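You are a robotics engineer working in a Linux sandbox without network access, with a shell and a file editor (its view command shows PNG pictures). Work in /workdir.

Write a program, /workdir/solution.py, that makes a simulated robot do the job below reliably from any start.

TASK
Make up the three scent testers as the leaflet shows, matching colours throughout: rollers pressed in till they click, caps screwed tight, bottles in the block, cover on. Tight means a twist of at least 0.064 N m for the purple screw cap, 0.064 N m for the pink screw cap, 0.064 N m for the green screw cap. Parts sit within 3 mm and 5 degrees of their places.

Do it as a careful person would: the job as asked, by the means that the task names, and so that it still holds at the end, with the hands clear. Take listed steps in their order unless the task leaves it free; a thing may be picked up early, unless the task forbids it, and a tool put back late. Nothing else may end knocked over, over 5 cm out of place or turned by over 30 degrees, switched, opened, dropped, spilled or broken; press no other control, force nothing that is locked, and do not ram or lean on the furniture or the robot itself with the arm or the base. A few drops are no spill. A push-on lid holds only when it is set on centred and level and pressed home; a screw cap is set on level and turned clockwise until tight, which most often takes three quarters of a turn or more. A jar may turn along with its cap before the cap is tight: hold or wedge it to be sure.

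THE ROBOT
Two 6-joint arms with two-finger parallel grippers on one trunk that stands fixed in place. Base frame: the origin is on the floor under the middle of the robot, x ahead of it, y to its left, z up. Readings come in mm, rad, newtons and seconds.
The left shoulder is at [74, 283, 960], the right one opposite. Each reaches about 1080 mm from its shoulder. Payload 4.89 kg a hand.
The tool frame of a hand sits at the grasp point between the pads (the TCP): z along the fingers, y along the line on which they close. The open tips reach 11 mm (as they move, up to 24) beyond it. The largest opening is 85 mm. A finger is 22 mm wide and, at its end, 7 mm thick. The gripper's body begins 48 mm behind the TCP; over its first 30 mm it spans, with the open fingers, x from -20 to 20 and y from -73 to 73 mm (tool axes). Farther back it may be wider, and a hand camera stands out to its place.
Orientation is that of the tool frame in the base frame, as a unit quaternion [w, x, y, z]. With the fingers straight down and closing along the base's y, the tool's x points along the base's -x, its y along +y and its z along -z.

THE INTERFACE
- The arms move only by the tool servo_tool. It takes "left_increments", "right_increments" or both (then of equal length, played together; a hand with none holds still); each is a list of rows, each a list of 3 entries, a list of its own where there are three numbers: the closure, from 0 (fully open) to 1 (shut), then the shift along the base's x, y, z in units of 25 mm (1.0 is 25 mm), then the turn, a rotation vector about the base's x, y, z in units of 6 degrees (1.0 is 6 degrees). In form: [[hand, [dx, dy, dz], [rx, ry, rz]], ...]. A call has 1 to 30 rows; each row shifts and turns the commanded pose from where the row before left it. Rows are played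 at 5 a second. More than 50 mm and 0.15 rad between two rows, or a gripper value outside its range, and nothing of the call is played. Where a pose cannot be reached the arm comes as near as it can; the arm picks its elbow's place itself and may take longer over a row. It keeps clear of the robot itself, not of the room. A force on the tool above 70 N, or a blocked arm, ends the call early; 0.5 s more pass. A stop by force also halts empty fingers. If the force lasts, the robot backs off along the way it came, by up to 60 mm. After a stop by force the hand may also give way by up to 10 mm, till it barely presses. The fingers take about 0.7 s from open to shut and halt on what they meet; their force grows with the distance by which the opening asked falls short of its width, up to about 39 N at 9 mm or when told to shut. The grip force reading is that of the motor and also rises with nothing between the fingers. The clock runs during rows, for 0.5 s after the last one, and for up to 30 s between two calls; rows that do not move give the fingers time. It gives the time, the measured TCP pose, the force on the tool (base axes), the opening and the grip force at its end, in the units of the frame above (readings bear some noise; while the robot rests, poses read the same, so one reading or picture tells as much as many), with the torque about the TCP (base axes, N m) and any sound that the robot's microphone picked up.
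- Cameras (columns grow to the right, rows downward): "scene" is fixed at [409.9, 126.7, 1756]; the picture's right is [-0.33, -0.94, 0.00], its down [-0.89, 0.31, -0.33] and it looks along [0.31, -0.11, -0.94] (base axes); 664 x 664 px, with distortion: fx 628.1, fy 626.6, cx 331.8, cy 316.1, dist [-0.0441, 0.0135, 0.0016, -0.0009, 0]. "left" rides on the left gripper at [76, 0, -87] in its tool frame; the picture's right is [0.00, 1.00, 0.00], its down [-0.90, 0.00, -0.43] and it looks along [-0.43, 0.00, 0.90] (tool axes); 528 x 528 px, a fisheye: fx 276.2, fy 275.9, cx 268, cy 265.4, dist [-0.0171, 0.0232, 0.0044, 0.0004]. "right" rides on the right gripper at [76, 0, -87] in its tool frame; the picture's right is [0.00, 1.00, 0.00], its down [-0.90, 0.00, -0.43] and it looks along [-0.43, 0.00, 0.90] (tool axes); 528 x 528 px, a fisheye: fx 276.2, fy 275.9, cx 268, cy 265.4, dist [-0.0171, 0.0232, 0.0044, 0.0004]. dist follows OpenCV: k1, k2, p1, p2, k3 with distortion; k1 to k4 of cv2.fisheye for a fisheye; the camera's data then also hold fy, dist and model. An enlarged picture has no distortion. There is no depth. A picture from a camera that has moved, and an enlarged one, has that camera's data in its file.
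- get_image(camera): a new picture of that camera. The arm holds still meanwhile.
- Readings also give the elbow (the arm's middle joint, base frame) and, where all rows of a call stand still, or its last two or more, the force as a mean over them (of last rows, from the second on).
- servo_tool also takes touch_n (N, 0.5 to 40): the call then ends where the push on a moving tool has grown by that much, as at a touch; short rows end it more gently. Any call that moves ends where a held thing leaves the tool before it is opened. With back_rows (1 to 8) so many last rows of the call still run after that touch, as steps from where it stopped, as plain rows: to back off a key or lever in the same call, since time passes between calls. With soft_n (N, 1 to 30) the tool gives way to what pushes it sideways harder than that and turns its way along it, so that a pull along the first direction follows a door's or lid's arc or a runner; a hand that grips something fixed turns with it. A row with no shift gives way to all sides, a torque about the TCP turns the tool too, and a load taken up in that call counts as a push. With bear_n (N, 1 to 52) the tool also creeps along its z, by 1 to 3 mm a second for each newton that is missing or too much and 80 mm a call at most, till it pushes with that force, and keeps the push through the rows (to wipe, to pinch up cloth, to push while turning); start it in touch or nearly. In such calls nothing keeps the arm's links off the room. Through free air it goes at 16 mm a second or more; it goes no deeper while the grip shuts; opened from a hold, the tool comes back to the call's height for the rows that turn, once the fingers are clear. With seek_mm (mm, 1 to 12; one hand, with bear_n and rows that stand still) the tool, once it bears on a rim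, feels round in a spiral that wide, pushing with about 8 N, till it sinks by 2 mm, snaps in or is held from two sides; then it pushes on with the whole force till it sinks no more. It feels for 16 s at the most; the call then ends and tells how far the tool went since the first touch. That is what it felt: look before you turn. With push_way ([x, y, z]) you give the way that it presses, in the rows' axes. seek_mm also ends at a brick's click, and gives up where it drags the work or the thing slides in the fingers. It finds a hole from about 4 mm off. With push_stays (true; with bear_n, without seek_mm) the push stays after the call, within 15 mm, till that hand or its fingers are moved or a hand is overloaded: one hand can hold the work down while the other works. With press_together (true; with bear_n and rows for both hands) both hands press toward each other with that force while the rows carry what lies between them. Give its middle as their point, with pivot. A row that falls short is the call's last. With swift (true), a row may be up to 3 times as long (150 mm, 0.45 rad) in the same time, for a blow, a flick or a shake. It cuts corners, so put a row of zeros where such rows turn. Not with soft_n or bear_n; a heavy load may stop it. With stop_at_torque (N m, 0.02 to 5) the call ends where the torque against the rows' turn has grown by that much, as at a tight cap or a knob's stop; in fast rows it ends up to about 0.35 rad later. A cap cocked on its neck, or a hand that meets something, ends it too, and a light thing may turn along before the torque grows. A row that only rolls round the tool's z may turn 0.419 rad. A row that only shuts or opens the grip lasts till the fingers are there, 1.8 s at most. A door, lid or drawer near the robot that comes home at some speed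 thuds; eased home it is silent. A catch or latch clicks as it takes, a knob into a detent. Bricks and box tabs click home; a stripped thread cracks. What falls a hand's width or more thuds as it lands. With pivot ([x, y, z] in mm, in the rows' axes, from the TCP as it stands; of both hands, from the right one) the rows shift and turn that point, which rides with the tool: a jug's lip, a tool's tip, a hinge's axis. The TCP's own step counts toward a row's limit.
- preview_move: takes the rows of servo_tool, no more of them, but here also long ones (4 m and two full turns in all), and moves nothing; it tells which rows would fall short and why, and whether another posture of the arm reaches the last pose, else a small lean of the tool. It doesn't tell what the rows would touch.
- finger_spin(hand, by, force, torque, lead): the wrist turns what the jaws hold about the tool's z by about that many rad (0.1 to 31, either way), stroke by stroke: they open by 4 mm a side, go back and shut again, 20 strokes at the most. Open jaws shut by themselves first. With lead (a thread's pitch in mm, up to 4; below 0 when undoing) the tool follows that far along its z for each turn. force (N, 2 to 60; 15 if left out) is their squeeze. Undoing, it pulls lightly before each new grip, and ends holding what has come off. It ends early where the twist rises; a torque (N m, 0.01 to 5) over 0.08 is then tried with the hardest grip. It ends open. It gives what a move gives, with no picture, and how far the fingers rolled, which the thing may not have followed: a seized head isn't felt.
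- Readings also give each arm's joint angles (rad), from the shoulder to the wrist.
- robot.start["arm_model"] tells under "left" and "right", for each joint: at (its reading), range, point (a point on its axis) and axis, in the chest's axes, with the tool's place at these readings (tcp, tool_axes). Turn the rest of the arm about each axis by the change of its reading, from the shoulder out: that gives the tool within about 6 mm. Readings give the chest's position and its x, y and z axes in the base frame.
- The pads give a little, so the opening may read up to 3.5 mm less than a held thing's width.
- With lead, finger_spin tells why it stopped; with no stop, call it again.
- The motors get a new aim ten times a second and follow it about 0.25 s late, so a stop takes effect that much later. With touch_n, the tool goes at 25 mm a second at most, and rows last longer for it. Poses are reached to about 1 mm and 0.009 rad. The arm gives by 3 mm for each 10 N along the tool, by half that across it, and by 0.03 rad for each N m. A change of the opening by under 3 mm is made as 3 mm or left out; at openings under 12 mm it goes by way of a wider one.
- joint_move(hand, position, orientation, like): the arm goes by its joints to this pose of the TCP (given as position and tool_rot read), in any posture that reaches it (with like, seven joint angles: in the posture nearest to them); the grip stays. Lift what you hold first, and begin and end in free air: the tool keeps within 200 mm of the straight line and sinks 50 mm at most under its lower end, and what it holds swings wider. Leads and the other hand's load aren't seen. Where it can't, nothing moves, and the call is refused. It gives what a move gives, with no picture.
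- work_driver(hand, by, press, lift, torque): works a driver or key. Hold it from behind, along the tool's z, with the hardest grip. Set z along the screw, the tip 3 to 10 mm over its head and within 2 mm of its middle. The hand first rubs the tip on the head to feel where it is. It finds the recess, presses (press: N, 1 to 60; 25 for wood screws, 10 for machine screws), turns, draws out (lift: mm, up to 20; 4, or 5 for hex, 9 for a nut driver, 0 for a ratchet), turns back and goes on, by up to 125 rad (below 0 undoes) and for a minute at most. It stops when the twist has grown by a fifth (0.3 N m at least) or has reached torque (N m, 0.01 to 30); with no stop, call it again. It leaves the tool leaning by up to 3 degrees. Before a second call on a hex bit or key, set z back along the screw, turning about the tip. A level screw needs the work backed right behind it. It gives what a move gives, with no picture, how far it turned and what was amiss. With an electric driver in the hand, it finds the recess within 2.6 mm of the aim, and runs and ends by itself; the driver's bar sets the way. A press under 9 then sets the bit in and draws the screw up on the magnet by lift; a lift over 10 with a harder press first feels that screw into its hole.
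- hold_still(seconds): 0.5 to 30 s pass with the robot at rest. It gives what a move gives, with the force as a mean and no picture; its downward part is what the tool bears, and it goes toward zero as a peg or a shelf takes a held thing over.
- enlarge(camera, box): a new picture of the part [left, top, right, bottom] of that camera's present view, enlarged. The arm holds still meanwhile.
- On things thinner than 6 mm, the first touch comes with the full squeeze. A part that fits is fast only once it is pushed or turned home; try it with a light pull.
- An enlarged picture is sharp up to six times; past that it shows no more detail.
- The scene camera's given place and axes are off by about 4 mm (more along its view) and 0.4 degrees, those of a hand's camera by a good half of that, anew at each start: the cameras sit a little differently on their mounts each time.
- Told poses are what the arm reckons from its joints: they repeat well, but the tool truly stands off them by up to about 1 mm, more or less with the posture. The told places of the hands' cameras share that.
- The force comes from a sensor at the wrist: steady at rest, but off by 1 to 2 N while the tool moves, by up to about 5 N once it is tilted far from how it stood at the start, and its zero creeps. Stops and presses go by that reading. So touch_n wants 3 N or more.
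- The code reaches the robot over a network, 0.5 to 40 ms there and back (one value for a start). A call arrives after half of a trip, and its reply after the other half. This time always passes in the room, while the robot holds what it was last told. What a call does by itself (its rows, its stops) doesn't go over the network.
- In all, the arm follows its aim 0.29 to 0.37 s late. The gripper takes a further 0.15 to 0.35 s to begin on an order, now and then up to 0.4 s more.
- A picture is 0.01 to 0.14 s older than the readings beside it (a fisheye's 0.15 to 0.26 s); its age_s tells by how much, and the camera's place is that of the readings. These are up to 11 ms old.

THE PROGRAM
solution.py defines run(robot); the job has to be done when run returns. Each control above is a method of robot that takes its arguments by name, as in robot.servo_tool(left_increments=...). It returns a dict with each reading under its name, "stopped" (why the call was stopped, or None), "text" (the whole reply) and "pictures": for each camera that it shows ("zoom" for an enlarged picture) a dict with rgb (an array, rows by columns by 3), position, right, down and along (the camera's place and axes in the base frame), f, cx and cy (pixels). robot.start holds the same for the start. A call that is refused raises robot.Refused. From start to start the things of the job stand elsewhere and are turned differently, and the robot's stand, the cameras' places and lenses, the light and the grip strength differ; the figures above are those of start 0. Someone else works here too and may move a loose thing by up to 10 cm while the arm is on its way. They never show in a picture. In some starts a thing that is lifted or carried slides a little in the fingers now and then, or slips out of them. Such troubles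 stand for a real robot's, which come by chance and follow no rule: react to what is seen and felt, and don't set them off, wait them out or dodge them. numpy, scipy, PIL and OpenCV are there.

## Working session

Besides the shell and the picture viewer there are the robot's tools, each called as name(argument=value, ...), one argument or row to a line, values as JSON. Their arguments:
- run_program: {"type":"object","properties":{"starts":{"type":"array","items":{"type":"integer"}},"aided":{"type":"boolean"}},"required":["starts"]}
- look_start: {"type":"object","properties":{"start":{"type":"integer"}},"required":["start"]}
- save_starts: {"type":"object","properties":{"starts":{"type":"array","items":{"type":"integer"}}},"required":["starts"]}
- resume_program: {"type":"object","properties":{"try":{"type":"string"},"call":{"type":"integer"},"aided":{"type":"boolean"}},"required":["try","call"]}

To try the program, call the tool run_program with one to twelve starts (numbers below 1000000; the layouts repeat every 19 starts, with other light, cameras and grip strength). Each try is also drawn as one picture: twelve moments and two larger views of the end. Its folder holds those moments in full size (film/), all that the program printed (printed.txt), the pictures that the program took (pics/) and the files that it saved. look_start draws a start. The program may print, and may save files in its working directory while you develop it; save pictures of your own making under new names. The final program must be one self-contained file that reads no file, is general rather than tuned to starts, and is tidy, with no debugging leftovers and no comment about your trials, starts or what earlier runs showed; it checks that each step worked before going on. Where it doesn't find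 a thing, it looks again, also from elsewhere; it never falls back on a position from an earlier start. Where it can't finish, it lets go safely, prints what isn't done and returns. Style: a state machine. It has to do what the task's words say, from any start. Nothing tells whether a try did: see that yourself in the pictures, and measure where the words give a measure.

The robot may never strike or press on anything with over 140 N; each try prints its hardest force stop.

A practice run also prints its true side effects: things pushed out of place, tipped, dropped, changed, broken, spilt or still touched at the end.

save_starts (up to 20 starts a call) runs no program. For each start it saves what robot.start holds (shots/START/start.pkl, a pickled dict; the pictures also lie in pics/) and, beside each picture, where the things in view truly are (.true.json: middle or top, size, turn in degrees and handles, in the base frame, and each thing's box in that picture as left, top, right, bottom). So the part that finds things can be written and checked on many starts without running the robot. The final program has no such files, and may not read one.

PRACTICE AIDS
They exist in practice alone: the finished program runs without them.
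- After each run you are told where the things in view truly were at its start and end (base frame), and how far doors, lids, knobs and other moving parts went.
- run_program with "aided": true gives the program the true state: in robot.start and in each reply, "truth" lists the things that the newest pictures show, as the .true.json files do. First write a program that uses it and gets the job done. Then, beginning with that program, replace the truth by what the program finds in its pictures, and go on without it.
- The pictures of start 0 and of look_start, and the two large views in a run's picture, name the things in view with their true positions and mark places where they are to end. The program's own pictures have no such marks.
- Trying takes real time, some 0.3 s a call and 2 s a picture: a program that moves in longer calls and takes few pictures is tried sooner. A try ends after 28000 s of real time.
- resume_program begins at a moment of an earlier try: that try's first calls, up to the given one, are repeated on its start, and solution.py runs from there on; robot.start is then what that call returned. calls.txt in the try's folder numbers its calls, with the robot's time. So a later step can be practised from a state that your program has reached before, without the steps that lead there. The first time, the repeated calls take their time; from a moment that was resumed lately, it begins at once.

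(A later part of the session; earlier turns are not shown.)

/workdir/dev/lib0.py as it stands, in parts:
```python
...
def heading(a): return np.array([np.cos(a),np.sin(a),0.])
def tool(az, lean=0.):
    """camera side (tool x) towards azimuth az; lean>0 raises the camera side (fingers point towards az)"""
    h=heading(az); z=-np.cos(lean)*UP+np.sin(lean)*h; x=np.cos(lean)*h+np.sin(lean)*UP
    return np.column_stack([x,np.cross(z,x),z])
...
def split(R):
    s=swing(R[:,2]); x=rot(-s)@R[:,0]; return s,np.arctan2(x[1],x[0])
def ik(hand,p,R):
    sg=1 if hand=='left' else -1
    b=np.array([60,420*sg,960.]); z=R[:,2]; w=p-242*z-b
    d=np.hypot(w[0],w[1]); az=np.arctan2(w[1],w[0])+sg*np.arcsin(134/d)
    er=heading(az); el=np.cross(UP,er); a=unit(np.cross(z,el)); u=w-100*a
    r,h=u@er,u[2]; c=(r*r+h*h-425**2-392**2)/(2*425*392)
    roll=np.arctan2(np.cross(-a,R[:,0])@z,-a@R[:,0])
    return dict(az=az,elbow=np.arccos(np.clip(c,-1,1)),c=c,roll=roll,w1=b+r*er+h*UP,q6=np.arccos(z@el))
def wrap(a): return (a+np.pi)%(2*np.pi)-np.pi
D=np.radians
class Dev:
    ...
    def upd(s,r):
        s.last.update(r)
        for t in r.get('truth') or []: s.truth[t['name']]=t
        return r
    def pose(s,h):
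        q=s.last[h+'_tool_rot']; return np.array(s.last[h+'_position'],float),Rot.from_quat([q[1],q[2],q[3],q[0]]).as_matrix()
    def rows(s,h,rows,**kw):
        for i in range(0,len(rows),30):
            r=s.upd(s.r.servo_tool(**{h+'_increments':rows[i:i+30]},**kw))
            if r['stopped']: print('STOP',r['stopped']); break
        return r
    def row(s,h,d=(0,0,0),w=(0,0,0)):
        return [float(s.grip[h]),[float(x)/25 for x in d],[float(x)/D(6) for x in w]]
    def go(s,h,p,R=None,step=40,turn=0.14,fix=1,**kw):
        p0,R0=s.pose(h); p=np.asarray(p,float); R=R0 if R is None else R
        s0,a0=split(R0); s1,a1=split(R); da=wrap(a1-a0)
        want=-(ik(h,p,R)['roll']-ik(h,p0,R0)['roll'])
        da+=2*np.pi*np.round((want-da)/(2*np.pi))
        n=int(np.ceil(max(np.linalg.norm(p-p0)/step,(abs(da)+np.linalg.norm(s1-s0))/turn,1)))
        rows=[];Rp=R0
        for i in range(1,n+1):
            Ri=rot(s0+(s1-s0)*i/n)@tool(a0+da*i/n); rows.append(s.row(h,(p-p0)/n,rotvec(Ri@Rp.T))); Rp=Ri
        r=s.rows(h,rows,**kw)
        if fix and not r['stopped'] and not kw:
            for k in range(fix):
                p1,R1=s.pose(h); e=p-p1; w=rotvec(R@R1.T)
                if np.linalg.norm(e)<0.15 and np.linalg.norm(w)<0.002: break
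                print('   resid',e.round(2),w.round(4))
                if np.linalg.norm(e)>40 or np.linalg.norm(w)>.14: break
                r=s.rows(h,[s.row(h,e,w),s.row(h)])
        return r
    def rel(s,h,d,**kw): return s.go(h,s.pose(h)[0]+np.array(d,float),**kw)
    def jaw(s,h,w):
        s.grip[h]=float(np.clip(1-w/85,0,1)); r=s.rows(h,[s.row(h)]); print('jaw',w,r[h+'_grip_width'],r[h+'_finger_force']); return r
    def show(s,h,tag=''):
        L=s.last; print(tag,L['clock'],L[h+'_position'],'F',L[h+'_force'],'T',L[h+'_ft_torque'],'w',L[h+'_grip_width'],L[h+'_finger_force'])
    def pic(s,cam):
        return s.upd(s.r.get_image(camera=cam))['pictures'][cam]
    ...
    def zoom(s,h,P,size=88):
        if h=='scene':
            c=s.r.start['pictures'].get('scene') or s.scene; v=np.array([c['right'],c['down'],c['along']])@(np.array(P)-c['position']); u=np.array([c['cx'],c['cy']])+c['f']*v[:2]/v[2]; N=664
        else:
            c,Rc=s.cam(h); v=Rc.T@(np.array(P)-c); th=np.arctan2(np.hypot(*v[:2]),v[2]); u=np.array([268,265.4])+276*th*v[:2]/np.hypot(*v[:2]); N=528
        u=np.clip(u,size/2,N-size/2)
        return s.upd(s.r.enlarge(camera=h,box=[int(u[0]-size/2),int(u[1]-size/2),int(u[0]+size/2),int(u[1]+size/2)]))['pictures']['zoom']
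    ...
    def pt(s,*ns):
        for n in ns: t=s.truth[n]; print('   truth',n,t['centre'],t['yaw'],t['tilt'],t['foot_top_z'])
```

View /tmp/a.png

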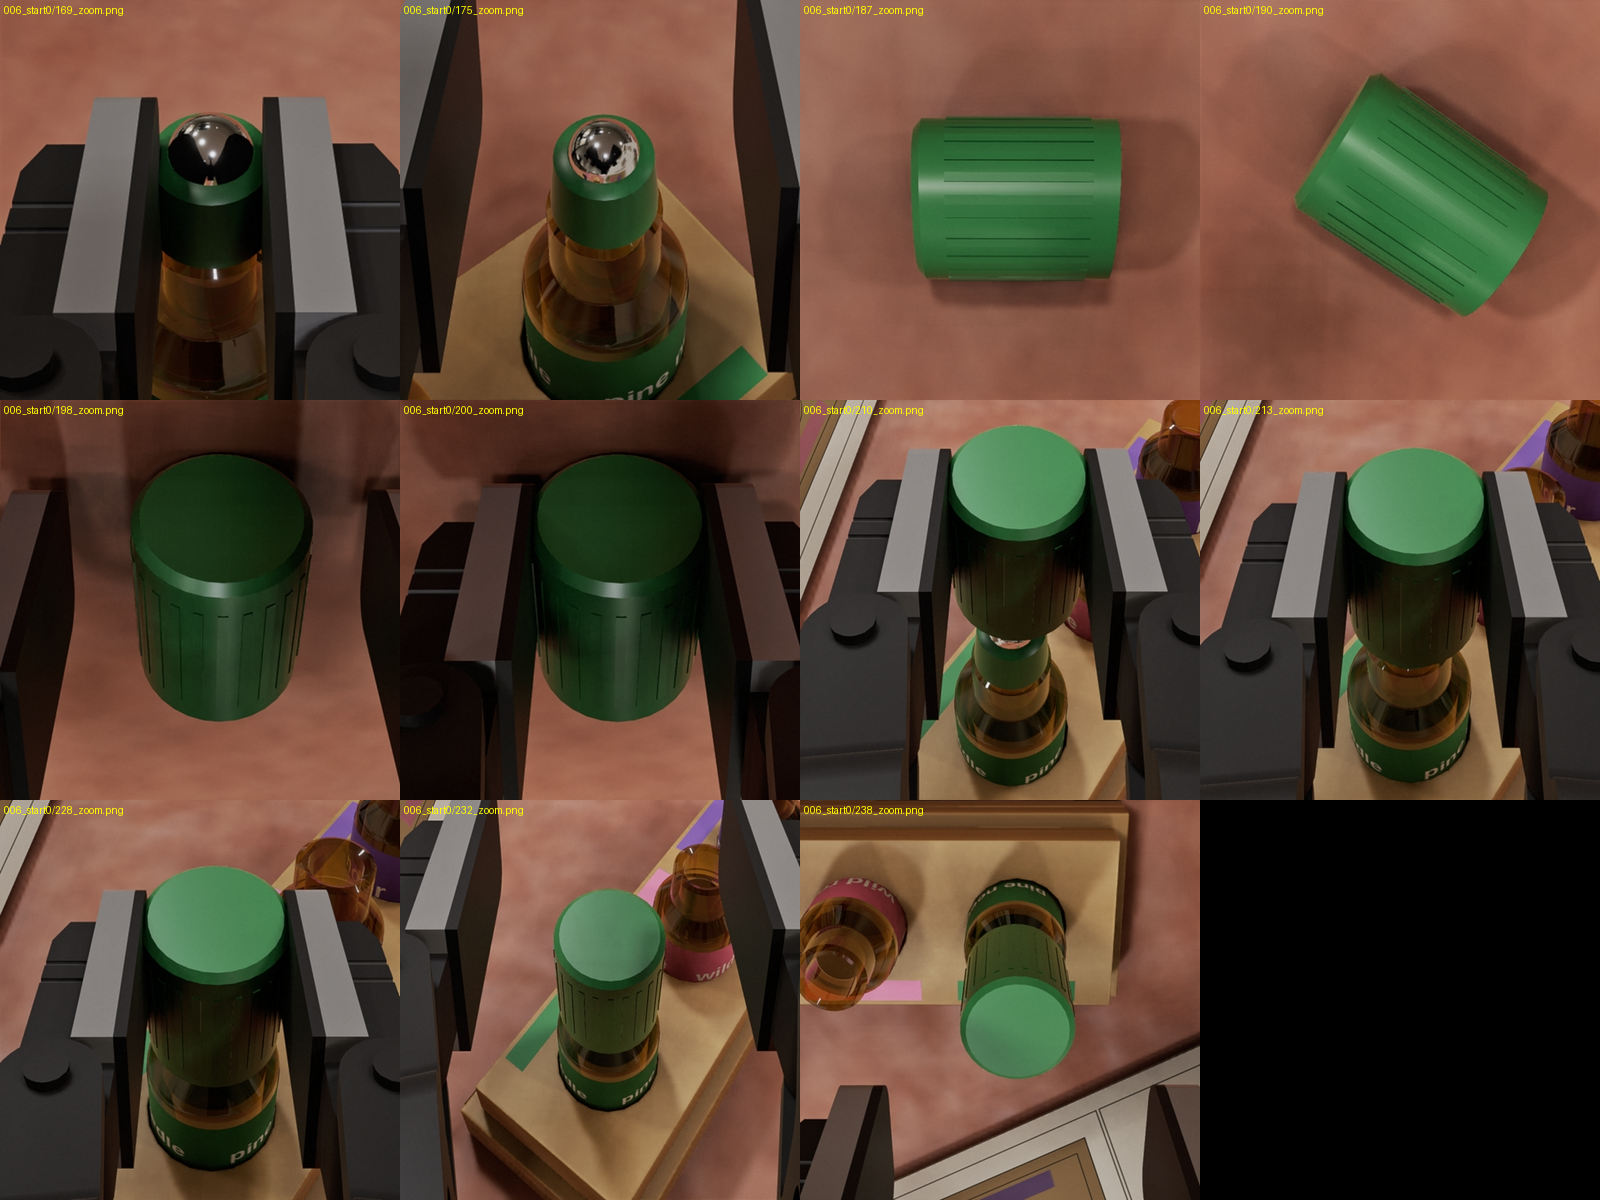

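```bash
cd /workdir; grep "^\['stopped" runs/006_start0/printed.txt; grep -c . runs/006_start0/printed.txt; grep -v -e resid -e '^push' -e '^\[\]' runs/006_start0/printed.txt | head; cat runs/005_start0/pics/097_zoom.json
```

```text
['stopped', 'text', 'clock', 'left_position', 'left_tool_rot', 'left_force', 'left_mean force', 'left_ft_torque', 'left_grip_width', 'left_finger_force', 'left_joint angles', 'left_elbow', 'right_position', 'right_tool_rot', 'right_force', 'right_mean force', 'right_ft_torque', 'right_grip_width', 'right_finger_force', 'right_joint angles', 'right_elbow', "right joints allow a turn about the tool's z of", 'chest position', 'chest axes', 'truth', 'pictures']
89
['stopped', 'text', 'clock', 'left_position', 'left_tool_rot', 'left_force', 'left_mean force', 'left_ft_torque', 'left_grip_width', 'left_finger_force', 'left_joint angles', 'left_elbow', 'right_position', 'right_tool_rot', 'right_force', 'right_mean force', 'right_ft_torque', 'right_grip_width', 'right_finger_force', 'right_joint angles', 'right_elbow', "right joints allow a turn about the tool's z of", 'chest position', 'chest axes', 'truth', 'pictures']
   truth green roller [791.0, 83.0, 820.0] -69.0 2 [808.0, 832.0]
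   truth green tester bottle [791.0, 83.0, 786.0] -91.0 0 [757.0, 816.0]
back 156.2 [799.0, 61.2, 832.6] F [-2.5, -2.6, 24.0] T [0.55, 0.12, -0.37] w 13.0 38.7
jaw 30 30.2 0.0
   truth green roller [791.0, 84.0, 821.0] -69.0 0 [809.0, 833.0]
   truth green tester bottle [791.0, 83.0, 787.0] -91.0 0 [758.0, 816.0]
   truth tester block [769.0, 47.0, 765.0] 59.0 0 [750.0, 780.0]
jaw 40 40.3 0.1
jaw 0 22.7 39.1
{"position": [692.9, -73.4, 904.0], "right": [-0.9907, -0.1361, -0.0008], "down": [-0.1231, 0.8942, 0.4304], "along": [-0.0579, 0.4265, -0.9027], "f": 1298.8, "cx": 269.2, "cy": 907.4, "age_s": 0.202}
```

View /workdir/runs/006_start0/pics/175_zoom.png

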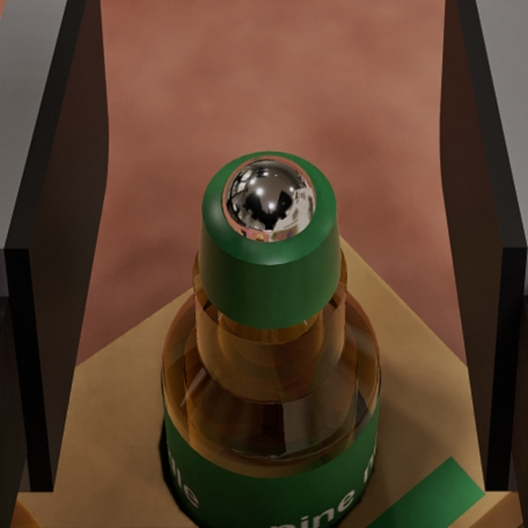

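```bash
cd /workdir/dev && sed -n '104,114p' ../runs/005_start0/calls.txt; python3 - <<'EOF'
s=open('lib0.py').read()
s=s.replace("""        s.last.update(r)
""","""        s.last.update(r)
        ex=[l for l in r['text'].split('\\n') if not any(l.startswith(k) for k in ('clock','left_','right_','chest','left joints','right joints')) and 'times; it has' not in l and l]
        if ex: print('   !!',ex)
""").replace("if r['stopped']: print('STOP',r['stopped']); break","if r['stopped']: break").replace("                print('   resid',e.round(2),w.round(4))\n","")
open('lib0.py','w').write(s)
EOF
cat > e5.py <<'EOF'
def run(robot):
    d=Dev(robot); h='right'; name='green'
    B=np.array([790,82,787.])
    for i in range(16):
        r=d.rows(h,[d.row(h,(0,0,-1)),d.row(h),d.row(h)]); d.show(h,'push')
    d.pic(h); d.pt(name+' roller',name+' tester bottle')
    d.rows(h,[d.row(h,(0,0,2))]*4); d.show(h,'back')
    d.rel(h,[0,0,6]); d.show(h,'pull'); d.pic(h); d.pt(name+' roller',name+' tester bottle')
    d.rel(h,[0,0,-6]); d.show(h,'down')
    d.jaw(h,30); d.rel(h,[0,0,60]); d.jaw(h,0)
    d.go(h,[790,82,900],tool(D(180))); d.go(h,[790,82,860]); d.pic(h); d.pt(name+' roller',name+' tester bottle')
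    for i in range(16):
        r=d.rows(h,[d.row(h,(0,0,-1.2)),d.row(h),d.row(h)]); d.show(h,'push')
    d.pic(h); d.pt(name+' roller',name+' tester bottle')
    d.rows(h,[d.row(h,(0,0,4))]*8); d.show(h,'back'); d.pic(h); d.pt(name+' roller',name+' tester bottle')
EOF
cat lib0.py e5.py > ../solution.py
```

```text
104 117.7 s servo_tool
105 118.7 s servo_tool
106 118.7 s enlarge
107 119.6 s servo_tool
108 120.6 s servo_tool
109 120.6 s enlarge
110 120.6 s get_image
111 121.8 s servo_tool
112 123.0 s servo_tool
113 124.3 s servo_tool
114 125.5 s servo_tool
```

resume_program(
  try="005_start0",
  call=110,
  aided=true,
)

```text
start 0: the program ran to its end; ended at 179 s after 51 calls; force stops 0; side effects: none; picture: runs/007_start0/film.png
truly, at the start (base frame, mm): tester block middle [768.0, 46.0, 765.0], turned 59.0 degrees; purple tester bottle middle [671.0, 389.0, 779.0], turned -87.0 degrees; pink tester bottle middle [785.0, 154.0, 779.0], turned -106.0 degrees; green tester bottle middle [658.0, 206.0, 779.0], turned -92.0 degrees; clear cover middle [801.0, 406.0, 789.0], turned 117.0 degrees; purple roller middle [729.0, -212.0, 757.0], turned -8.0 degrees; purple screw cap middle [666.0, -214.0, 761.0], turned 5.0 degrees; pink roller middle [658.0, -169.0, 757.0], turned 93.0 degrees; pink screw cap middle [718.0, -128.0, 761.0], turned 33.0 degrees; green roller middle [693.0, -73.0, 757.0], turned -172.0 degrees; green screw cap middle [717.0, 219.0, 761.0], turned 112.0 degrees; roller rack middle [800.0, -140.0, 756.0], turned -90.0 degrees
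truly, at the end (base frame, mm): tester block middle [768.0, 46.0, 765.0], turned 59.0 degrees; purple tester bottle middle [747.0, 11.0, 787.0], turned -87.0 degrees; pink tester bottle middle [768.0, 46.0, 787.0], turned -107.0 degrees; green tester bottle middle [790.0, 82.0, 787.0], turned -92.0 degrees; clear cover middle [801.0, 406.0, 789.0], turned 117.0 degrees; purple roller middle [729.0, -212.0, 757.0], turned -8.0 degrees; purple screw cap middle [666.0, -214.0, 761.0], turned 5.0 degrees; pink roller middle [658.0, -169.0, 757.0], turned 93.0 degrees; pink screw cap middle [718.0, -128.0, 761.0], turned 33.0 degrees; green roller middle [790.0, 82.0, 821.0], turned -69.0 degrees; green screw cap middle [717.0, 219.0, 761.0], turned 112.0 degrees; leaflet middle [950.0, 65.0, 870.0], turned -93.0 degrees; roller rack middle [800.0, -140.0, 756.0], turned -90.0 degrees; record card middle [998.0, 314.0, 751.0], turned -88.0 degrees; spray button middle [1125.0, 56.0, 854.0], slid to -0.0 (shut 0.0, open 4.0); spray head middle [1125.0, 56.0, 801.0], turned -50.0 degrees
truly, parts that move: spray button slides from 0 (shut) to 4 (open) mm: -0 at the start, -0 to -0 on the way, -0 at the end
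ken']
   truth green roller [790.0, 82.0, 821.0] -69.0 1 [809.0, 832.0]
   truth green tester bottle [790.0, 82.0, 787.0] -92.0 0 [758.0, 816.0]
back 141.5 [797.0, 62.1, 835.4] F [-3.3, -0.8, -0.5] T [0.09, -0.1, -0.38] w 13.7 39.1
pull 143.3 [797.0, 62.2, 841.1] F [-3.4, -0.9, -1.2] T [0.16, -0.09, -0.41] w 13.7 39.3
   !! ['taken']
   truth green roller [789.0, 82.0, 827.0] -69.0 1 [815.0, 839.0]
   truth green tester bottle [790.0, 82.0, 787.0] -92.0 0 [758.0, 816.0]
down 145.2 [796.7, 61.9, 835.1] F [-3.0, -0.8, 0.0] T [0.07, -0.11, -0.37] w 13.7 39.0
jaw 30 30.2 0.1
jaw 0 0.0 31.4
   !! ['taken']
   truth green roller [789.0, 82.0, 821.0] -70.0 0 [809.0, 833.0]
   truth green tester bottle [790.0, 82.0, 787.0] -92.0 0 [758.0, 816.0]
push 158.2 [790.4, 81.9, 858.7] F [-0.1, 0.1, 0.5] T [-0.03, -0.04, 0.02] w 0.0 31.5
push 159.4 [790.2, 82.1, 857.7] F [0.1, 0.0, 0.0] T [-0.03, -0.02, 0.03] w 0.0 31.3
push 160.6 [790.3, 81.8, 856.9] F [0.1, 0.1, 0.8] T [-0.03, -0.01, 0.03] w 0.0 31.7
push 161.8 [790.2, 81.8, 856.8] F [0.3, 0.2, 2.4] T [-0.04, 0.02, 0.02] w 0.0 28.7
push 163.0 [790.2, 81.8, 856.6] F [0.2, 0.2, 4.4] T [-0.06, 0.01, 0.02] w 0.0 29.1
push 164.2 [790.4, 81.9, 856.5] F [0.2, 0.2, 6.0] T [-0.06, 0.03, 0.02] w 0.0 28.9
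push 165.4 [790.7, 81.6, 856.4] F [-0.3, 0.5, 9.2] T [-0.07, 0.0, 0.03] w 0.0 29.0
push 166.7 [790.4, 82.5, 856.3] F [0.0, 0.1, 10.7] T [-0.07, 0.0, 0.03] w 0.0 29.3
push 167.9 [790.8, 82.1, 856.2] F [-0.1, 0.4, 12.5] T [-0.08, 0.01, 0.03] w 0.0 29.0
push 169.1 [790.5, 82.0, 856.2] F [-0.1, 0.4, 14.3] T [-0.07, -0.04, 0.03] w 0.0 29.1
push 170.3 [790.2, 82.0, 856.2] F [0.1, 0.6, 16.3] T [-0.1, -0.03, 0.03] w 0.0 28.6
push 171.5 [790.9, 82.5, 856.1] F [-0.6, 0.0, 17.5] T [-0.06, -0.06, 0.02] w 0.0 29.3
push 172.8 [790.9, 82.5, 856.1] F [-0.4, -0.1, 19.2] T [-0.04, -0.04, 0.03] w 0.0 29.1
push 174.0 [790.8, 82.6, 856.0] F [-0.3, -0.2, 21.0] T [-0.03, -0.02, 0.02] w 0.0 28.4
push 175.2 [791.2, 82.7, 855.8] F [-0.6, -0.3, 24.3] T [-0.03, -0.04, 0.01] w 0.0 28.8
push 176.4 [791.4, 82.9, 855.7] F [-0.6, 0.1, 26.0] T [-0.08, -0.01, 0.02] w 0.0 29.2
   !! ['taken']
   truth green roller [791.0, 83.0, 820.0] -69.0 1 [808.0, 832.0]
   truth green tester bottle [790.0, 83.0, 787.0] -92.0 0 [758.0, 816.0]
back 178.6 [790.1, 81.6, 873.0] F [0.0, 0.3, -0.5] T [-0.05, -0.04, -0.02] w 0.0 31.1
   !! ['taken']
   truth green roller [790.0, 82.0, 821.0] -69.0 0 [809.0, 833.0]
   truth green tester bottle [790.0, 82.0, 787.0] -92.0 0 [758.0, 816.0]
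```

```bash
cd /workdir/dev && sed -i "s/ and l\]/ and l and l!='taken']/" lib0.py; cat > e6.py <<'EOF'
def run(robot):
    d=Dev(robot); h='right'; name='green'
    B=np.array([790,82,787.])
    for i in range(16):
        r=d.rows(h,[d.row(h,(0,0,-1.5)),d.row(h),d.row(h)]); d.show(h,'push')
        if r[h+'_force'][2]>58: break
    d.pic(h); d.pt(name+' roller',name+' tester bottle')
    d.rows(h,[d.row(h,(0,0,4))]*12); d.show(h,'back'); d.pic(h); d.pt(name+' roller',name+' tester bottle')
    d.jaw(h,26); d.go(h,[790,82,843]); d.jaw(h,0); d.rel(h,[0,0,6]); d.show(h,'pull'); d.zoom(h,B+[0,0,35]); d.pt(name+' roller',name+' tester bottle')
EOF
cat lib0.py e6.py > ../solution.py
```

```text
(no output)
```

resume_program(
  try="007_start0",
  call=158,
  aided=true,
)

```text
start 0: the program ran to its end; ended at 203 s after 24 calls; force stops 0; side effects: ts green roller is still touched; picture: runs/008_start0/film.png
truly, at the start (base frame, mm): tester block middle [768.0, 46.0, 765.0], turned 59.0 degrees; purple tester bottle middle [671.0, 389.0, 779.0], turned -87.0 degrees; pink tester bottle middle [785.0, 154.0, 779.0], turned -106.0 degrees; green tester bottle middle [658.0, 206.0, 779.0], turned -92.0 degrees; clear cover middle [801.0, 406.0, 789.0], turned 117.0 degrees; purple roller middle [729.0, -212.0, 757.0], turned -8.0 degrees; purple screw cap middle [666.0, -214.0, 761.0], turned 5.0 degrees; pink roller middle [658.0, -169.0, 757.0], turned 93.0 degrees; pink screw cap middle [718.0, -128.0, 761.0], turned 33.0 degrees; green roller middle [693.0, -73.0, 757.0], turned -172.0 degrees; green screw cap middle [717.0, 219.0, 761.0], turned 112.0 degrees; roller rack middle [800.0, -140.0, 756.0], turned -90.0 degrees
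truly, at the end (base frame, mm): tester block middle [769.0, 47.0, 765.0], turned 59.0 degrees; purple tester bottle middle [748.0, 11.0, 787.0], turned -87.0 degrees; pink tester bottle middle [769.0, 47.0, 787.0], turned -108.0 degrees; green tester bottle middle [792.0, 83.0, 793.0], turned -92.0 degrees; clear cover middle [801.0, 406.0, 789.0], turned 117.0 degrees; purple roller middle [729.0, -212.0, 757.0], turned -8.0 degrees; purple screw cap middle [666.0, -214.0, 761.0], turned 5.0 degrees; pink roller middle [658.0, -169.0, 757.0], turned 93.0 degrees; pink screw cap middle [718.0, -128.0, 761.0], turned 33.0 degrees; green roller middle [792.0, 83.0, 826.0], turned -69.0 degrees; green screw cap middle [717.0, 219.0, 761.0], turned 112.0 degrees; leaflet middle [950.0, 65.0, 870.0], turned -93.0 degrees; roller rack middle [800.0, -140.0, 756.0], turned -90.0 degrees; record card middle [998.0, 314.0, 751.0], turned -88.0 degrees; spray button middle [1125.0, 56.0, 854.0], slid to -0.0 (shut 0.0, open 4.0); spray head middle [1125.0, 56.0, 801.0], turned -50.0 degrees
truly, parts that move: spray button slides from 0 (shut) to 4 (open) mm: -0 at the start, -0 to -0 on the way, -0 at the end
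   !! ['heard: snap']
push 177.6 [790.9, 82.2, 854.8] F [-0.8, 0.1, 26.3] T [-0.07, -0.03, 0.02] w 0.0 29.0
push 178.8 [791.1, 82.6, 854.7] F [-1.0, -0.3, 29.5] T [-0.06, -0.02, 0.01] w 0.0 28.6
push 180.0 [791.4, 82.7, 854.7] F [-1.4, -0.8, 31.0] T [-0.08, 0.0, 0.02] w 0.0 29.1
push 181.2 [791.6, 82.4, 854.7] F [-1.2, -0.3, 34.2] T [-0.05, 0.01, 0.01] w 0.0 28.6
push 182.5 [791.9, 82.7, 854.6] F [-2.3, -1.5, 35.9] T [-0.03, 0.01, 0.01] w 0.0 29.7
push 183.7 [791.8, 82.4, 854.6] F [-1.9, -0.7, 39.3] T [-0.04, 0.01, 0.0] w 0.0 29.1
push 184.9 [791.6, 83.0, 854.5] F [-2.1, -2.0, 40.9] T [-0.05, -0.01, 0.0] w 0.0 28.4
push 186.1 [791.7, 82.8, 854.4] F [-1.5, -1.2, 42.7] T [-0.07, 0.03, 0.01] w 0.0 29.1
push 187.3 [791.7, 82.8, 854.4] F [-1.7, -1.3, 46.0] T [-0.11, 0.05, 0.0] w 0.0 29.2
push 188.6 [791.8, 82.9, 854.4] F [-2.1, -1.7, 47.6] T [-0.08, 0.04, 0.0] w 0.0 28.9
push 189.8 [792.0, 83.0, 854.3] F [-2.7, -2.0, 50.9] T [-0.09, 0.04, -0.01] w 0.0 28.6
push 191.0 [792.3, 83.2, 854.5] F [-3.2, -1.9, 52.7] T [-0.13, 0.03, -0.01] w 0.0 28.8
push 192.2 [792.5, 83.3, 854.5] F [-3.8, -2.5, 56.1] T [-0.11, 0.04, -0.01] w 0.0 29.6
push 193.4 [792.5, 83.0, 854.5] F [-3.3, -1.8, 57.3] T [-0.05, 0.05, 0.0] w 0.0 28.3
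push 194.6 [792.8, 83.4, 854.4] F [-4.2, -2.6, 61.1] T [-0.13, 0.11, 0.0] w 0.0 28.9
   truth green roller [792.0, 83.0, 819.0] -69.0 1 [807.0, 831.0]
   truth green tester bottle [792.0, 83.0, 786.0] -92.0 1 [757.0, 816.0]
back 197.7 [790.0, 81.6, 866.2] F [-0.1, 0.1, -0.4] T [-0.04, -0.05, -0.02] w 0.0 31.5
   truth green roller [792.0, 83.0, 820.0] -69.0 0 [808.0, 832.0]
   truth green tester bottle [792.0, 83.0, 787.0] -92.0 0 [758.0, 816.0]
jaw 26 25.9 0.0
jaw 0 14.4 38.8
pull 203.0 [790.0, 82.8, 848.6] F [0.0, 0.3, -0.3] T [-0.06, -0.04, -0.02] w 14.4 38.8
   truth green roller [792.0, 83.0, 826.0] -69.0 0 [814.0, 838.0]
   truth green tester bottle [792.0, 83.0, 793.0] -92.0 0 [764.0, 822.0]
```

```bash
cd /workdir/dev && cat > e7.py <<'EOF'
def run(robot):
    d=Dev(robot); h='left'; name='green'
    d.pic(h)
    B=np.array([791,82,787.])
    d.jaw(h,34)
    d.go(h,[791,82,890],tool(D(-40))); print(ik(h,*d.pose(h))); d.go(h,[791,82,855]); d.go(h,[791,82,846],step=3)
    d.jaw(h,0); d.rows(h,[d.row(h)]*3); d.show(h,'grip'); print(d.last["left joints allow a turn about the tool's z of"])
    for k in range(2):
      for i in range(8):
        r=d.rows(h,[d.row(h,w=(0,0,-D(10)))]*3+[d.row(h)]*2,bear_n=5); d.show(h,'turn')
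        d.zoom(h,B+[0,0,30],130); d.pt(name+' screw cap',name+' tester bottle')
      d.jaw(h,34); d.rel(h,[0,0,40]); d.go(h,d.pose(h)[0],tool(D(-40))); d.rel(h,[0,0,-40]); d.jaw(h,0)
    d.jaw(h,34)
EOF
cat lib0.py e7.py > ../solution.py
```

```text
(no output)
```

resume_program(
  try="006_start0",
  call=204,
  aided=true,
)

```text
start 0: the program ran to its end; ended at 298 s after 60 calls; force stops 0; side effects: none; picture: runs/009_start0/film.png
truly, at the start (base frame, mm): tester block middle [768.0, 46.0, 765.0], turned 59.0 degrees; purple tester bottle middle [671.0, 389.0, 779.0], turned -87.0 degrees; pink tester bottle middle [785.0, 154.0, 779.0], turned -106.0 degrees; green tester bottle middle [658.0, 206.0, 779.0], turned -92.0 degrees; clear cover middle [801.0, 406.0, 789.0], turned 117.0 degrees; purple roller middle [729.0, -212.0, 757.0], turned -8.0 degrees; purple screw cap middle [666.0, -214.0, 761.0], turned 5.0 degrees; pink roller middle [658.0, -169.0, 757.0], turned 93.0 degrees; pink screw cap middle [718.0, -128.0, 761.0], turned 33.0 degrees; green roller middle [693.0, -73.0, 757.0], turned -172.0 degrees; green screw cap middle [717.0, 219.0, 761.0], turned 112.0 degrees; roller rack middle [800.0, -140.0, 756.0], turned -90.0 degrees
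truly, at the end (base frame, mm): tester block middle [769.0, 47.0, 765.0], turned 58.0 degrees; purple tester bottle middle [748.0, 11.0, 787.0], turned -87.0 degrees; pink tester bottle middle [769.0, 47.0, 787.0], turned -108.0 degrees; green tester bottle middle [792.0, 83.0, 787.0], turned -111.0 degrees; clear cover middle [801.0, 406.0, 789.0], turned 117.0 degrees; purple roller middle [729.0, -212.0, 757.0], turned -8.0 degrees; purple screw cap middle [666.0, -214.0, 761.0], turned 5.0 degrees; pink roller middle [658.0, -169.0, 757.0], turned 93.0 degrees; pink screw cap middle [718.0, -128.0, 761.0], turned 33.0 degrees; green screw cap middle [792.0, 83.0, 821.0], turned -25.0 degrees; leaflet middle [950.0, 65.0, 870.0], turned -93.0 degrees; roller rack middle [800.0, -140.0, 756.0], turned -90.0 degrees; record card middle [998.0, 314.0, 751.0], turned -88.0 degrees; spray button middle [1125.0, 56.0, 854.0], slid to -0.0 (shut 0.0, open 4.0); spray head middle [1125.0, 56.0, 801.0], turned -50.0 degrees; paper straw middle [1095.0, 216.0, 754.0], turned -92.0 degrees
truly, parts that move: spray button slides from 0 (shut) to 4 (open) mm: -0 at the start, -0 to -0 on the way, -0 at the end
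w 22.0 38.7
   truth green screw cap [791.0, 82.0, 823.0] -85.0 0 [808.0, 839.0]
   truth green tester bottle [791.0, 82.0, 787.0] -99.0 0 [758.0, 816.0]
turn 252.5 [790.5, 81.8, 844.6] F [0.1, 0.9, 5.0] T [-0.08, 0.04, 0.01] w 22.0 38.6
   truth green screw cap [791.0, 82.0, 823.0] -115.0 0 [807.0, 839.0]
   truth green tester bottle [791.0, 82.0, 787.0] -100.0 0 [758.0, 816.0]
turn 254.2 [790.6, 82.1, 844.3] F [0.1, 0.6, 4.5] T [0.0, 0.06, 0.0] w 22.0 38.8
   truth green screw cap [791.0, 82.0, 823.0] -145.0 0 [807.0, 838.0]
   truth green tester bottle [791.0, 82.0, 787.0] -101.0 0 [758.0, 816.0]
jaw 34 34.6 0.0
jaw 0 22.0 39.4
turn 270.2 [791.6, 82.3, 844.8] F [-1.3, 0.5, 6.7] T [-0.01, -0.02, 0.0] w 22.0 38.6
   truth green screw cap [792.0, 83.0, 823.0] -175.0 1 [807.0, 838.0]
   truth green tester bottle [791.0, 82.0, 787.0] -106.0 1 [758.0, 816.0]
turn 271.8 [791.4, 82.1, 844.6] F [-0.4, 0.6, 4.6] T [-0.05, 0.03, 0.0] w 22.0 39.5
   truth green screw cap [792.0, 82.0, 822.0] 155.0 0 [807.0, 838.0]
   truth green tester bottle [791.0, 82.0, 787.0] -107.0 0 [758.0, 816.0]
turn 273.4 [791.4, 81.9, 844.2] F [-1.2, 0.5, 6.2] T [0.01, 0.02, 0.0] w 22.0 38.4
   truth green screw cap [792.0, 82.0, 822.0] 125.0 1 [807.0, 838.0]
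   truth green tester bottle [792.0, 82.0, 787.0] -108.0 1 [758.0, 816.0]
turn 275.1 [791.1, 81.9, 843.9] F [-0.7, 0.8, 4.3] T [-0.05, 0.04, 0.01] w 22.0 38.7
   truth green screw cap [792.0, 82.0, 822.0] 95.0 1 [806.0, 837.0]
   truth green tester bottle [792.0, 82.0, 787.0] -109.0 1 [758.0, 816.0]
turn 276.7 [791.2, 81.9, 843.7] F [-1.8, 1.7, 6.1] T [-0.14, 0.05, 0.0] w 22.0 38.9
   truth green screw cap [792.0, 82.0, 822.0] 65.0 1 [806.0, 837.0]
   truth green tester bottle [792.0, 82.0, 787.0] -110.0 1 [758.0, 816.0]
turn 278.3 [791.3, 82.2, 843.6] F [-2.4, 0.7, 6.0] T [0.02, 0.01, 0.01] w 22.0 39.0
   truth green screw cap [792.0, 82.0, 821.0] 35.0 1 [806.0, 837.0]
   truth green tester bottle [792.0, 82.0, 787.0] -110.0 1 [758.0, 816.0]
turn 279.9 [791.3, 82.4, 843.3] F [-1.4, 0.2, 4.2] T [0.05, 0.01, 0.0] w 22.0 38.8
   truth green screw cap [791.0, 82.0, 821.0] 5.0 0 [806.0, 837.0]
   truth green tester bottle [792.0, 82.0, 787.0] -110.0 0 [758.0, 816.0]
turn 281.6 [792.0, 82.4, 842.8] F [-1.9, 1.0, 5.5] T [-0.04, 0.07, 0.02] w 22.0 38.7
   truth green screw cap [792.0, 82.0, 821.0] -25.0 0 [805.0, 836.0]
   truth green tester bottle [792.0, 82.0, 787.0] -111.0 0 [758.0, 816.0]
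jaw 34 34.6 0.1
jaw 0 22.0 38.6
jaw 34 34.6 0.0
```

```bash
cd /workdir; cat runs/009_start0/printed.txt | cut -c1-160 | sed 's/   truth green//' | paste -sd' ' | sed 's/turn /\nturn /g'
```

```text
jaw 34 33.8 0.1 {'az': np.float64(-0.2667224808560452), 'elbow': np.float64(1.003635154942299), 'c': np.float64(0.5372398653274069), 'roll': np.float64(-2.712318958203845), 'w1 jaw 0 22.3 39.2 grip 241.1 [791.1, 82.6, 846.1] F [0.0, 0.1, 0.8] T [0.01, -0.01, 0.0] w 22.0 38.5 [5.76, -0.349] 
turn 242.7 [791.1, 82.6, 845.7] F [-0.3, 0.5, 4.9] T [-0.06, 0.03, 0.01] w 22.3 39.0  screw cap [791.0, 83.0, 825.0] 65.0 0 [809.0, 840.0]  tester bottle [791.0, 83.0, 787.0] -95.0 0 [758.0, 816.0] 
turn 244.4 [791.0, 82.5, 845.5] F [0.2, 0.5, 5.1] T [-0.09, 0.06, 0.0] w 22.3 39.1  screw cap [791.0, 82.0, 824.0] 36.0 0 [809.0, 840.0]  tester bottle [791.0, 82.0, 787.0] -95.0 0 [758.0, 816.0] 
turn 246.0 [790.7, 82.3, 845.2] F [-0.4, 0.5, 5.0] T [-0.02, 0.03, 0.01] w 22.0 38.8  screw cap [791.0, 82.0, 824.0] 5.0 0 [808.0, 840.0]  tester bottle [791.0, 82.0, 787.0] -96.0 0 [758.0, 816.0] 
turn 247.6 [790.7, 82.2, 845.0] F [-0.3, 0.1, 4.3] T [0.04, 0.03, 0.01] w 22.0 38.8  screw cap [791.0, 82.0, 824.0] -25.0 0 [808.0, 839.0]  tester bottle [791.0, 82.0, 787.0] -97.0 0 [758.0, 816.0] 
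turn 249.3 [790.9, 81.9, 844.7] F [-0.5, 0.9, 4.9] T [-0.08, -0.04, 0.0] w 22.0 39.2  screw cap [791.0, 82.0, 824.0] -55.0 0 [808.0, 839.0]  tester bottle [791.0, 82.0, 787.0] -98.0 0 [758.0, 816.0] 
turn 250.9 [790.6, 81.9, 844.8] F [0.2, 1.0, 5.0] T [-0.09, 0.03, 0.01] w 22.0 38.7  screw cap [791.0, 82.0, 823.0] -85.0 0 [808.0, 839.0]  tester bottle [791.0, 82.0, 787.0] -99.0 0 [758.0, 816.0] 
turn 252.5 [790.5, 81.8, 844.6] F [0.1, 0.9, 5.0] T [-0.08, 0.04, 0.01] w 22.0 38.6  screw cap [791.0, 82.0, 823.0] -115.0 0 [807.0, 839.0]  tester bottle [791.0, 82.0, 787.0] -100.0 0 [758.0, 816.0] 
turn 254.2 [790.6, 82.1, 844.3] F [0.1, 0.6, 4.5] T [0.0, 0.06, 0.0] w 22.0 38.8  screw cap [791.0, 82.0, 823.0] -145.0 0 [807.0, 838.0]  tester bottle [791.0, 82.0, 787.0] -101.0 0 [758.0, 816.0] jaw 34 34.6 0.0 jaw 0 22.0 39.4 
turn 270.2 [791.6, 82.3, 844.8] F [-1.3, 0.5, 6.7] T [-0.01, -0.02, 0.0] w 22.0 38.6  screw cap [792.0, 83.0, 823.0] -175.0 1 [807.0, 838.0]  tester bottle [791.0, 82.0, 787.0] -106.0 1 [758.0, 816.0] 
turn 271.8 [791.4, 82.1, 844.6] F [-0.4, 0.6, 4.6] T [-0.05, 0.03, 0.0] w 22.0 39.5  screw cap [792.0, 82.0, 822.0] 155.0 0 [807.0, 838.0]  tester bottle [791.0, 82.0, 787.0] -107.0 0 [758.0, 816.0] 
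turn 273.4 [791.4, 81.9, 844.2] F [-1.2, 0.5, 6.2] T [0.01, 0.02, 0.0] w 22.0 38.4  screw cap [792.0, 82.0, 822.0] 125.0 1 [807.0, 838.0]  tester bottle [792.0, 82.0, 787.0] -108.0 1 [758.0, 816.0] 
turn 275.1 [791.1, 81.9, 843.9] F [-0.7, 0.8, 4.3] T [-0.05, 0.04, 0.01] w 22.0 38.7  screw cap [792.0, 82.0, 822.0] 95.0 1 [806.0, 837.0]  tester bottle [792.0, 82.0, 787.0] -109.0 1 [758.0, 816.0] 
turn 276.7 [791.2, 81.9, 843.7] F [-1.8, 1.7, 6.1] T [-0.14, 0.05, 0.0] w 22.0 38.9  screw cap [792.0, 82.0, 822.0] 65.0 1 [806.0, 837.0]  tester bottle [792.0, 82.0, 787.0] -110.0 1 [758.0, 816.0] 
turn 278.3 [791.3, 82.2, 843.6] F [-2.4, 0.7, 6.0] T [0.02, 0.01, 0.01] w 22.0 39.0  screw cap [792.0, 82.0, 821.0] 35.0 1 [806.0, 837.0]  tester bottle [792.0, 82.0, 787.0] -110.0 1 [758.0, 816.0] 
turn 279.9 [791.3, 82.4, 843.3] F [-1.4, 0.2, 4.2] T [0.05, 0.01, 0.0] w 22.0 38.8  screw cap [791.0, 82.0, 821.0] 5.0 0 [806.0, 837.0]  tester bottle [792.0, 82.0, 787.0] -110.0 0 [758.0, 816.0] 
turn 281.6 [792.0, 82.4, 842.8] F [-1.9, 1.0, 5.5] T [-0.04, 0.07, 0.02] w 22.0 38.7  screw cap [792.0, 82.0, 821.0] -25.0 0 [805.0, 836.0]  tester bottle [792.0, 82.0, 787.0] -111.0 0 [758.0, 816.0] jaw 34 34.6 0.1 jaw 0 22.0 38.6 jaw 34 34.6 0.0
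```

```bash
cd /workdir/dev && cat > e8.py <<'EOF'
def run(robot):
    d=Dev(robot); h='left'; name='green'
    B=np.array([791,82,787.])
    def tr():
        d.zoom(h,B+[0,0,30],130); a,b=d.truth[name+' screw cap'],d.truth[name+' tester bottle']; L=d.last
        print('  z %.1f'%L[h+'_position'][2],'F',L[h+'_force'],'Tz',L[h+'_ft_torque'][2],'cap',a['yaw'],a['foot_top_z'],'bottle',b['yaw'],'rel',round(np.degrees(wrap(D(a['yaw']-b['yaw'])))),'tool',round(np.degrees(split(d.pose(h)[1])[1])), 'blk',d.truth['tester block']['yaw'],d.truth['tester block']['centre'])
    for f,n in ((5,6),(15,4),(25,4),(35,3),(45,3)):
        print('bear',f)
        for i in range(n):
            r=d.rows(h,[d.row(h,w=(0,0,-D(4)))]*3+[d.row(h)]*2,bear_n=f); tr()
    d.jaw(h,34)
EOF
cat lib0.py e8.py > ../solution.py
```

```text
(no output)
```

resume_program(
  try="009_start0",
  call=263,
  aided=true,
)

```text
start 0: the program ran to its end; ended at 331 s after 41 calls; force stops 0; side effects: none; picture: runs/010_start0/film.png
truly, at the start (base frame, mm): tester block middle [768.0, 46.0, 765.0], turned 59.0 degrees; purple tester bottle middle [671.0, 389.0, 779.0], turned -87.0 degrees; pink tester bottle middle [785.0, 154.0, 779.0], turned -106.0 degrees; green tester bottle middle [658.0, 206.0, 779.0], turned -92.0 degrees; clear cover middle [801.0, 406.0, 789.0], turned 117.0 degrees; purple roller middle [729.0, -212.0, 757.0], turned -8.0 degrees; purple screw cap middle [666.0, -214.0, 761.0], turned 5.0 degrees; pink roller middle [658.0, -169.0, 757.0], turned 93.0 degrees; pink screw cap middle [718.0, -128.0, 761.0], turned 33.0 degrees; green roller middle [693.0, -73.0, 757.0], turned -172.0 degrees; green screw cap middle [717.0, 219.0, 761.0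], turned 112.0 degrees; roller rack middle [800.0, -140.0, 756.0], turned -90.0 degrees
truly, at the end (base frame, mm): tester block middle [771.0, 47.0, 765.0], turned 57.0 degrees; purple tester bottle middle [749.0, 12.0, 787.0], turned -88.0 degrees; pink tester bottle middle [771.0, 47.0, 787.0], turned -109.0 degrees; green tester bottle middle [795.0, 82.0, 787.0], turned 90.0 degrees; clear cover middle [801.0, 406.0, 789.0], turned 117.0 degrees; purple roller middle [729.0, -212.0, 757.0], turned -8.0 degrees; purple screw cap middle [666.0, -214.0, 761.0], turned 5.0 degrees; pink roller middle [658.0, -169.0, 757.0], turned 93.0 degrees; pink screw cap middle [718.0, -128.0, 761.0], turned 33.0 degrees; green screw cap middle [795.0, 82.0, 820.0], turned 96.0 degrees; leaflet middle [950.0, 65.0, 870.0], turned -93.0 degrees; roller rack middle [800.0, -140.0, 756.0], turned -90.0 degrees; record card middle [998.0, 314.0, 751.0], turned -88.0 degrees; spray head middle [1125.0, 56.0, 801.0], turned -50.0 degrees; spray button middle [1125.0, 56.0, 854.0], slid to -0.0 (shut 0.0, open 4.0); paper straw middle [1095.0, 216.0, 754.0], turned -92.0 degrees
truly, parts that move: spray button slides from 0 (shut) to 4 (open) mm: -0 at the start, -0 to -0 on the way, -0 at the end
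bear 5
  z 842.3 F [-0.2, 0.9, 4.6] Tz 0.01 cap -37.0 [805.0, 836.0] bottle -112.0 rel 75 tool -52 blk 58.0 [769.0, 47.0, 765.0]
  z 842.2 F [-1.3, 0.2, 6.5] Tz 0.01 cap -49.0 [805.0, 836.0] bottle -113.0 rel 64 tool -64 blk 58.0 [769.0, 47.0, 765.0]
  z 842.3 F [-2.1, 0.9, 5.6] Tz 0.01 cap -61.0 [805.0, 836.0] bottle -113.0 rel 52 tool -76 blk 58.0 [769.0, 47.0, 765.0]
  z 842.2 F [-1.8, 1.0, 5.1] Tz 0.01 cap -73.0 [805.0, 836.0] bottle -114.0 rel 41 tool -88 blk 58.0 [769.0, 47.0, 765.0]
  z 842.1 F [-1.5, 1.1, 3.9] Tz 0.0 cap -85.0 [805.0, 836.0] bottle -115.0 rel 30 tool -100 blk 58.0 [769.0, 47.0, 765.0]
  z 842.1 F [-0.8, 0.2, 4.2] Tz 0.0 cap -97.0 [805.0, 836.0] bottle -123.0 rel 26 tool -112 blk 58.0 [770.0, 47.0, 765.0]
bear 15
  z 841.5 F [-1.5, 0.1, 15.0] Tz 0.01 cap -109.0 [805.0, 836.0] bottle -126.0 rel 17 tool -124 blk 58.0 [770.0, 47.0, 765.0]
  z 841.5 F [-1.3, 1.0, 15.7] Tz 0.01 cap -120.0 [805.0, 836.0] bottle -134.0 rel 14 tool -136 blk 58.0 [770.0, 47.0, 765.0]
  z 841.5 F [-2.3, 0.7, 13.5] Tz 0.0 cap -133.0 [805.0, 836.0] bottle -146.0 rel 13 tool -148 blk 58.0 [770.0, 47.0, 765.0]
  z 841.5 F [-1.7, 0.6, 15.2] Tz 0.01 cap -145.0 [805.0, 836.0] bottle -158.0 rel 13 tool -160 blk 58.0 [770.0, 47.0, 765.0]
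bear 25
  z 841.2 F [-2.4, 1.2, 24.2] Tz 0.02 cap -156.0 [804.0, 836.0] bottle -162.0 rel 6 tool -172 blk 58.0 [770.0, 46.0, 765.0]
  z 840.9 F [-1.5, 0.9, 24.6] Tz 0.01 cap -167.0 [804.0, 836.0] bottle -173.0 rel 6 tool 176 blk 58.0 [770.0, 46.0, 765.0]
  z 840.7 F [-1.7, 1.5, 25.3] Tz 0.02 cap -179.0 [804.0, 836.0] bottle 175.0 rel 6 tool 164 blk 58.0 [770.0, 46.0, 765.0]
  z 840.7 F [-0.6, 0.6, 25.0] Tz 0.01 cap 169.0 [804.0, 836.0] bottle 163.0 rel 6 tool 152 blk 58.0 [770.0, 46.0, 765.0]
bear 35
  z 834.2 F [-3.0, 0.9, 33.4] Tz 0.02 cap 156.0 [804.0, 835.0] bottle 151.0 rel 5 tool 140 blk 58.0 [770.0, 46.0, 765.0]
  z 832.6 F [-2.9, 0.9, 34.1] Tz 0.05 cap 146.0 [804.0, 835.0] bottle 141.0 rel 5 tool 128 blk 58.0 [770.0, 46.0, 765.0]
  z 826.6 F [-2.5, 0.8, 32.6] Tz 0.02 cap 132.0 [804.0, 835.0] bottle 126.0 rel 6 tool 116 blk 58.0 [770.0, 46.0, 765.0]
bear 45
  z 822.1 F [-4.9, 0.3, 45.9] Tz 0.03 cap 120.0 [804.0, 835.0] bottle 114.0 rel 6 tool 104 blk 57.0 [771.0, 46.0, 765.0]
  z 822.1 F [-4.4, -0.8, 44.0] Tz 0.04 cap 108.0 [804.0, 836.0] bottle 102.0 rel 6 tool 92 blk 57.0 [771.0, 46.0, 765.0]
  z 822.0 F [-4.6, -0.1, 45.7] Tz 0.02 cap 96.0 [804.0, 836.0] bottle 90.0 rel 6 tool 80 blk 57.0 [771.0, 47.0, 765.0]
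jaw 34 34.6 0.2
```

```bash
cd /workdir; cat runs/010_start0/printed.txt | cut -c1-160 | head -14
```

```text
bear 5
  z 842.3 F [-0.2, 0.9, 4.6] Tz 0.01 cap -37.0 [805.0, 836.0] bottle -112.0 rel 75 tool -52 blk 58.0 [769.0, 47.0, 765.0]
  z 842.2 F [-1.3, 0.2, 6.5] Tz 0.01 cap -49.0 [805.0, 836.0] bottle -113.0 rel 64 tool -64 blk 58.0 [769.0, 47.0, 765.0]
  z 842.3 F [-2.1, 0.9, 5.6] Tz 0.01 cap -61.0 [805.0, 836.0] bottle -113.0 rel 52 tool -76 blk 58.0 [769.0, 47.0, 765.0]
  z 842.2 F [-1.8, 1.0, 5.1] Tz 0.01 cap -73.0 [805.0, 836.0] bottle -114.0 rel 41 tool -88 blk 58.0 [769.0, 47.0, 765.0]
  z 842.1 F [-1.5, 1.1, 3.9] Tz 0.0 cap -85.0 [805.0, 836.0] bottle -115.0 rel 30 tool -100 blk 58.0 [769.0, 47.0, 765.0]
  z 842.1 F [-0.8, 0.2, 4.2] Tz 0.0 cap -97.0 [805.0, 836.0] bottle -123.0 rel 26 tool -112 blk 58.0 [770.0, 47.0, 765.0]
bear 15
  z 841.5 F [-1.5, 0.1, 15.0] Tz 0.01 cap -109.0 [805.0, 836.0] bottle -126.0 rel 17 tool -124 blk 58.0 [770.0, 47.0, 765.0]
  z 841.5 F [-1.3, 1.0, 15.7] Tz 0.01 cap -120.0 [805.0, 836.0] bottle -134.0 rel 14 tool -136 blk 58.0 [770.0, 47.0, 765.0]
  z 841.5 F [-2.3, 0.7, 13.5] Tz 0.0 cap -133.0 [805.0, 836.0] bottle -146.0 rel 13 tool -148 blk 58.0 [770.0, 47.0, 765.0]
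  z 841.5 F [-1.7, 0.6, 15.2] Tz 0.01 cap -145.0 [805.0, 836.0] bottle -158.0 rel 13 tool -160 blk 58.0 [770.0, 47.0, 765.0]
bear 25
  z 841.2 F [-2.4, 1.2, 24.2] Tz 0.02 cap -156.0 [804.0, 836.0] bottle -162.0 rel 6 tool -172 blk 58.0 [770.0, 46.0, 765.0]
```

```bash
cd /workdir/dev && cat > e9.py <<'EOF'
def run(robot):
    d=Dev(robot); h='left'; g='right'; name='green'
    B=np.array([791.5,82.5,787.])
    def tr():
        d.zoom(g,d.pose(h)[0]-[0,0,50],200); a,b=d.truth[name+' screw cap'],d.truth[name+' tester bottle']; L=d.last
        print('  z %.1f'%L[h+'_position'][2],'F',L[h+'_force'],'Tz',L[h+'_ft_torque'][2],L[g+'_ft_torque'][2],'cap',a['yaw'],a['foot_top_z'],'bottle',b['yaw'],b['foot_top_z'],'rel',round(np.degrees(wrap(D(a['yaw']-b['yaw'])))),'tool',round(np.degrees(split(d.pose(h)[1])[1])))
    d.rows(h,[d.row(h,w=(0,0,-D(15)))]*6+[d.row(h)]*2,bear_n=3)
    d.jaw(h,34); d.rel(h,[0,0,4]); d.go(h,[B[0],B[1],845],tool(D(135))); d.jaw(h,0); d.rel(h,[0,0,85]); 
    d.jaw(g,50); R=tool(D(99),D(78)); p=d.pose(h)[0]; G=np.array([p[0],p[1],758+85+20])-R[:,2]*14
    d.go(g,G-heading(D(99))*150+[0,0,60],R); d.go(g,G-heading(D(99))*60); d.pic(g); d.pic(h); d.go(g,G,step=15); d.pic('scene'); print(ik(g,*d.pose(g)))
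    d.rows(h,[d.row(h)]*3); d.show(h); d.show(g)
    d.jaw(g,0); d.rows(h,[d.row(h)]*3); d.show(h); d.show(g)
    for i in range(18):
        r=d.rows(h,[d.row(h,w=(0,0,-D(2.5)))]*2+[d.row(h)]*2); tr()
        if 'heard' in r: break
EOF
cat lib0.py e9.py > ../solution.py
```

```text
(no output)
```

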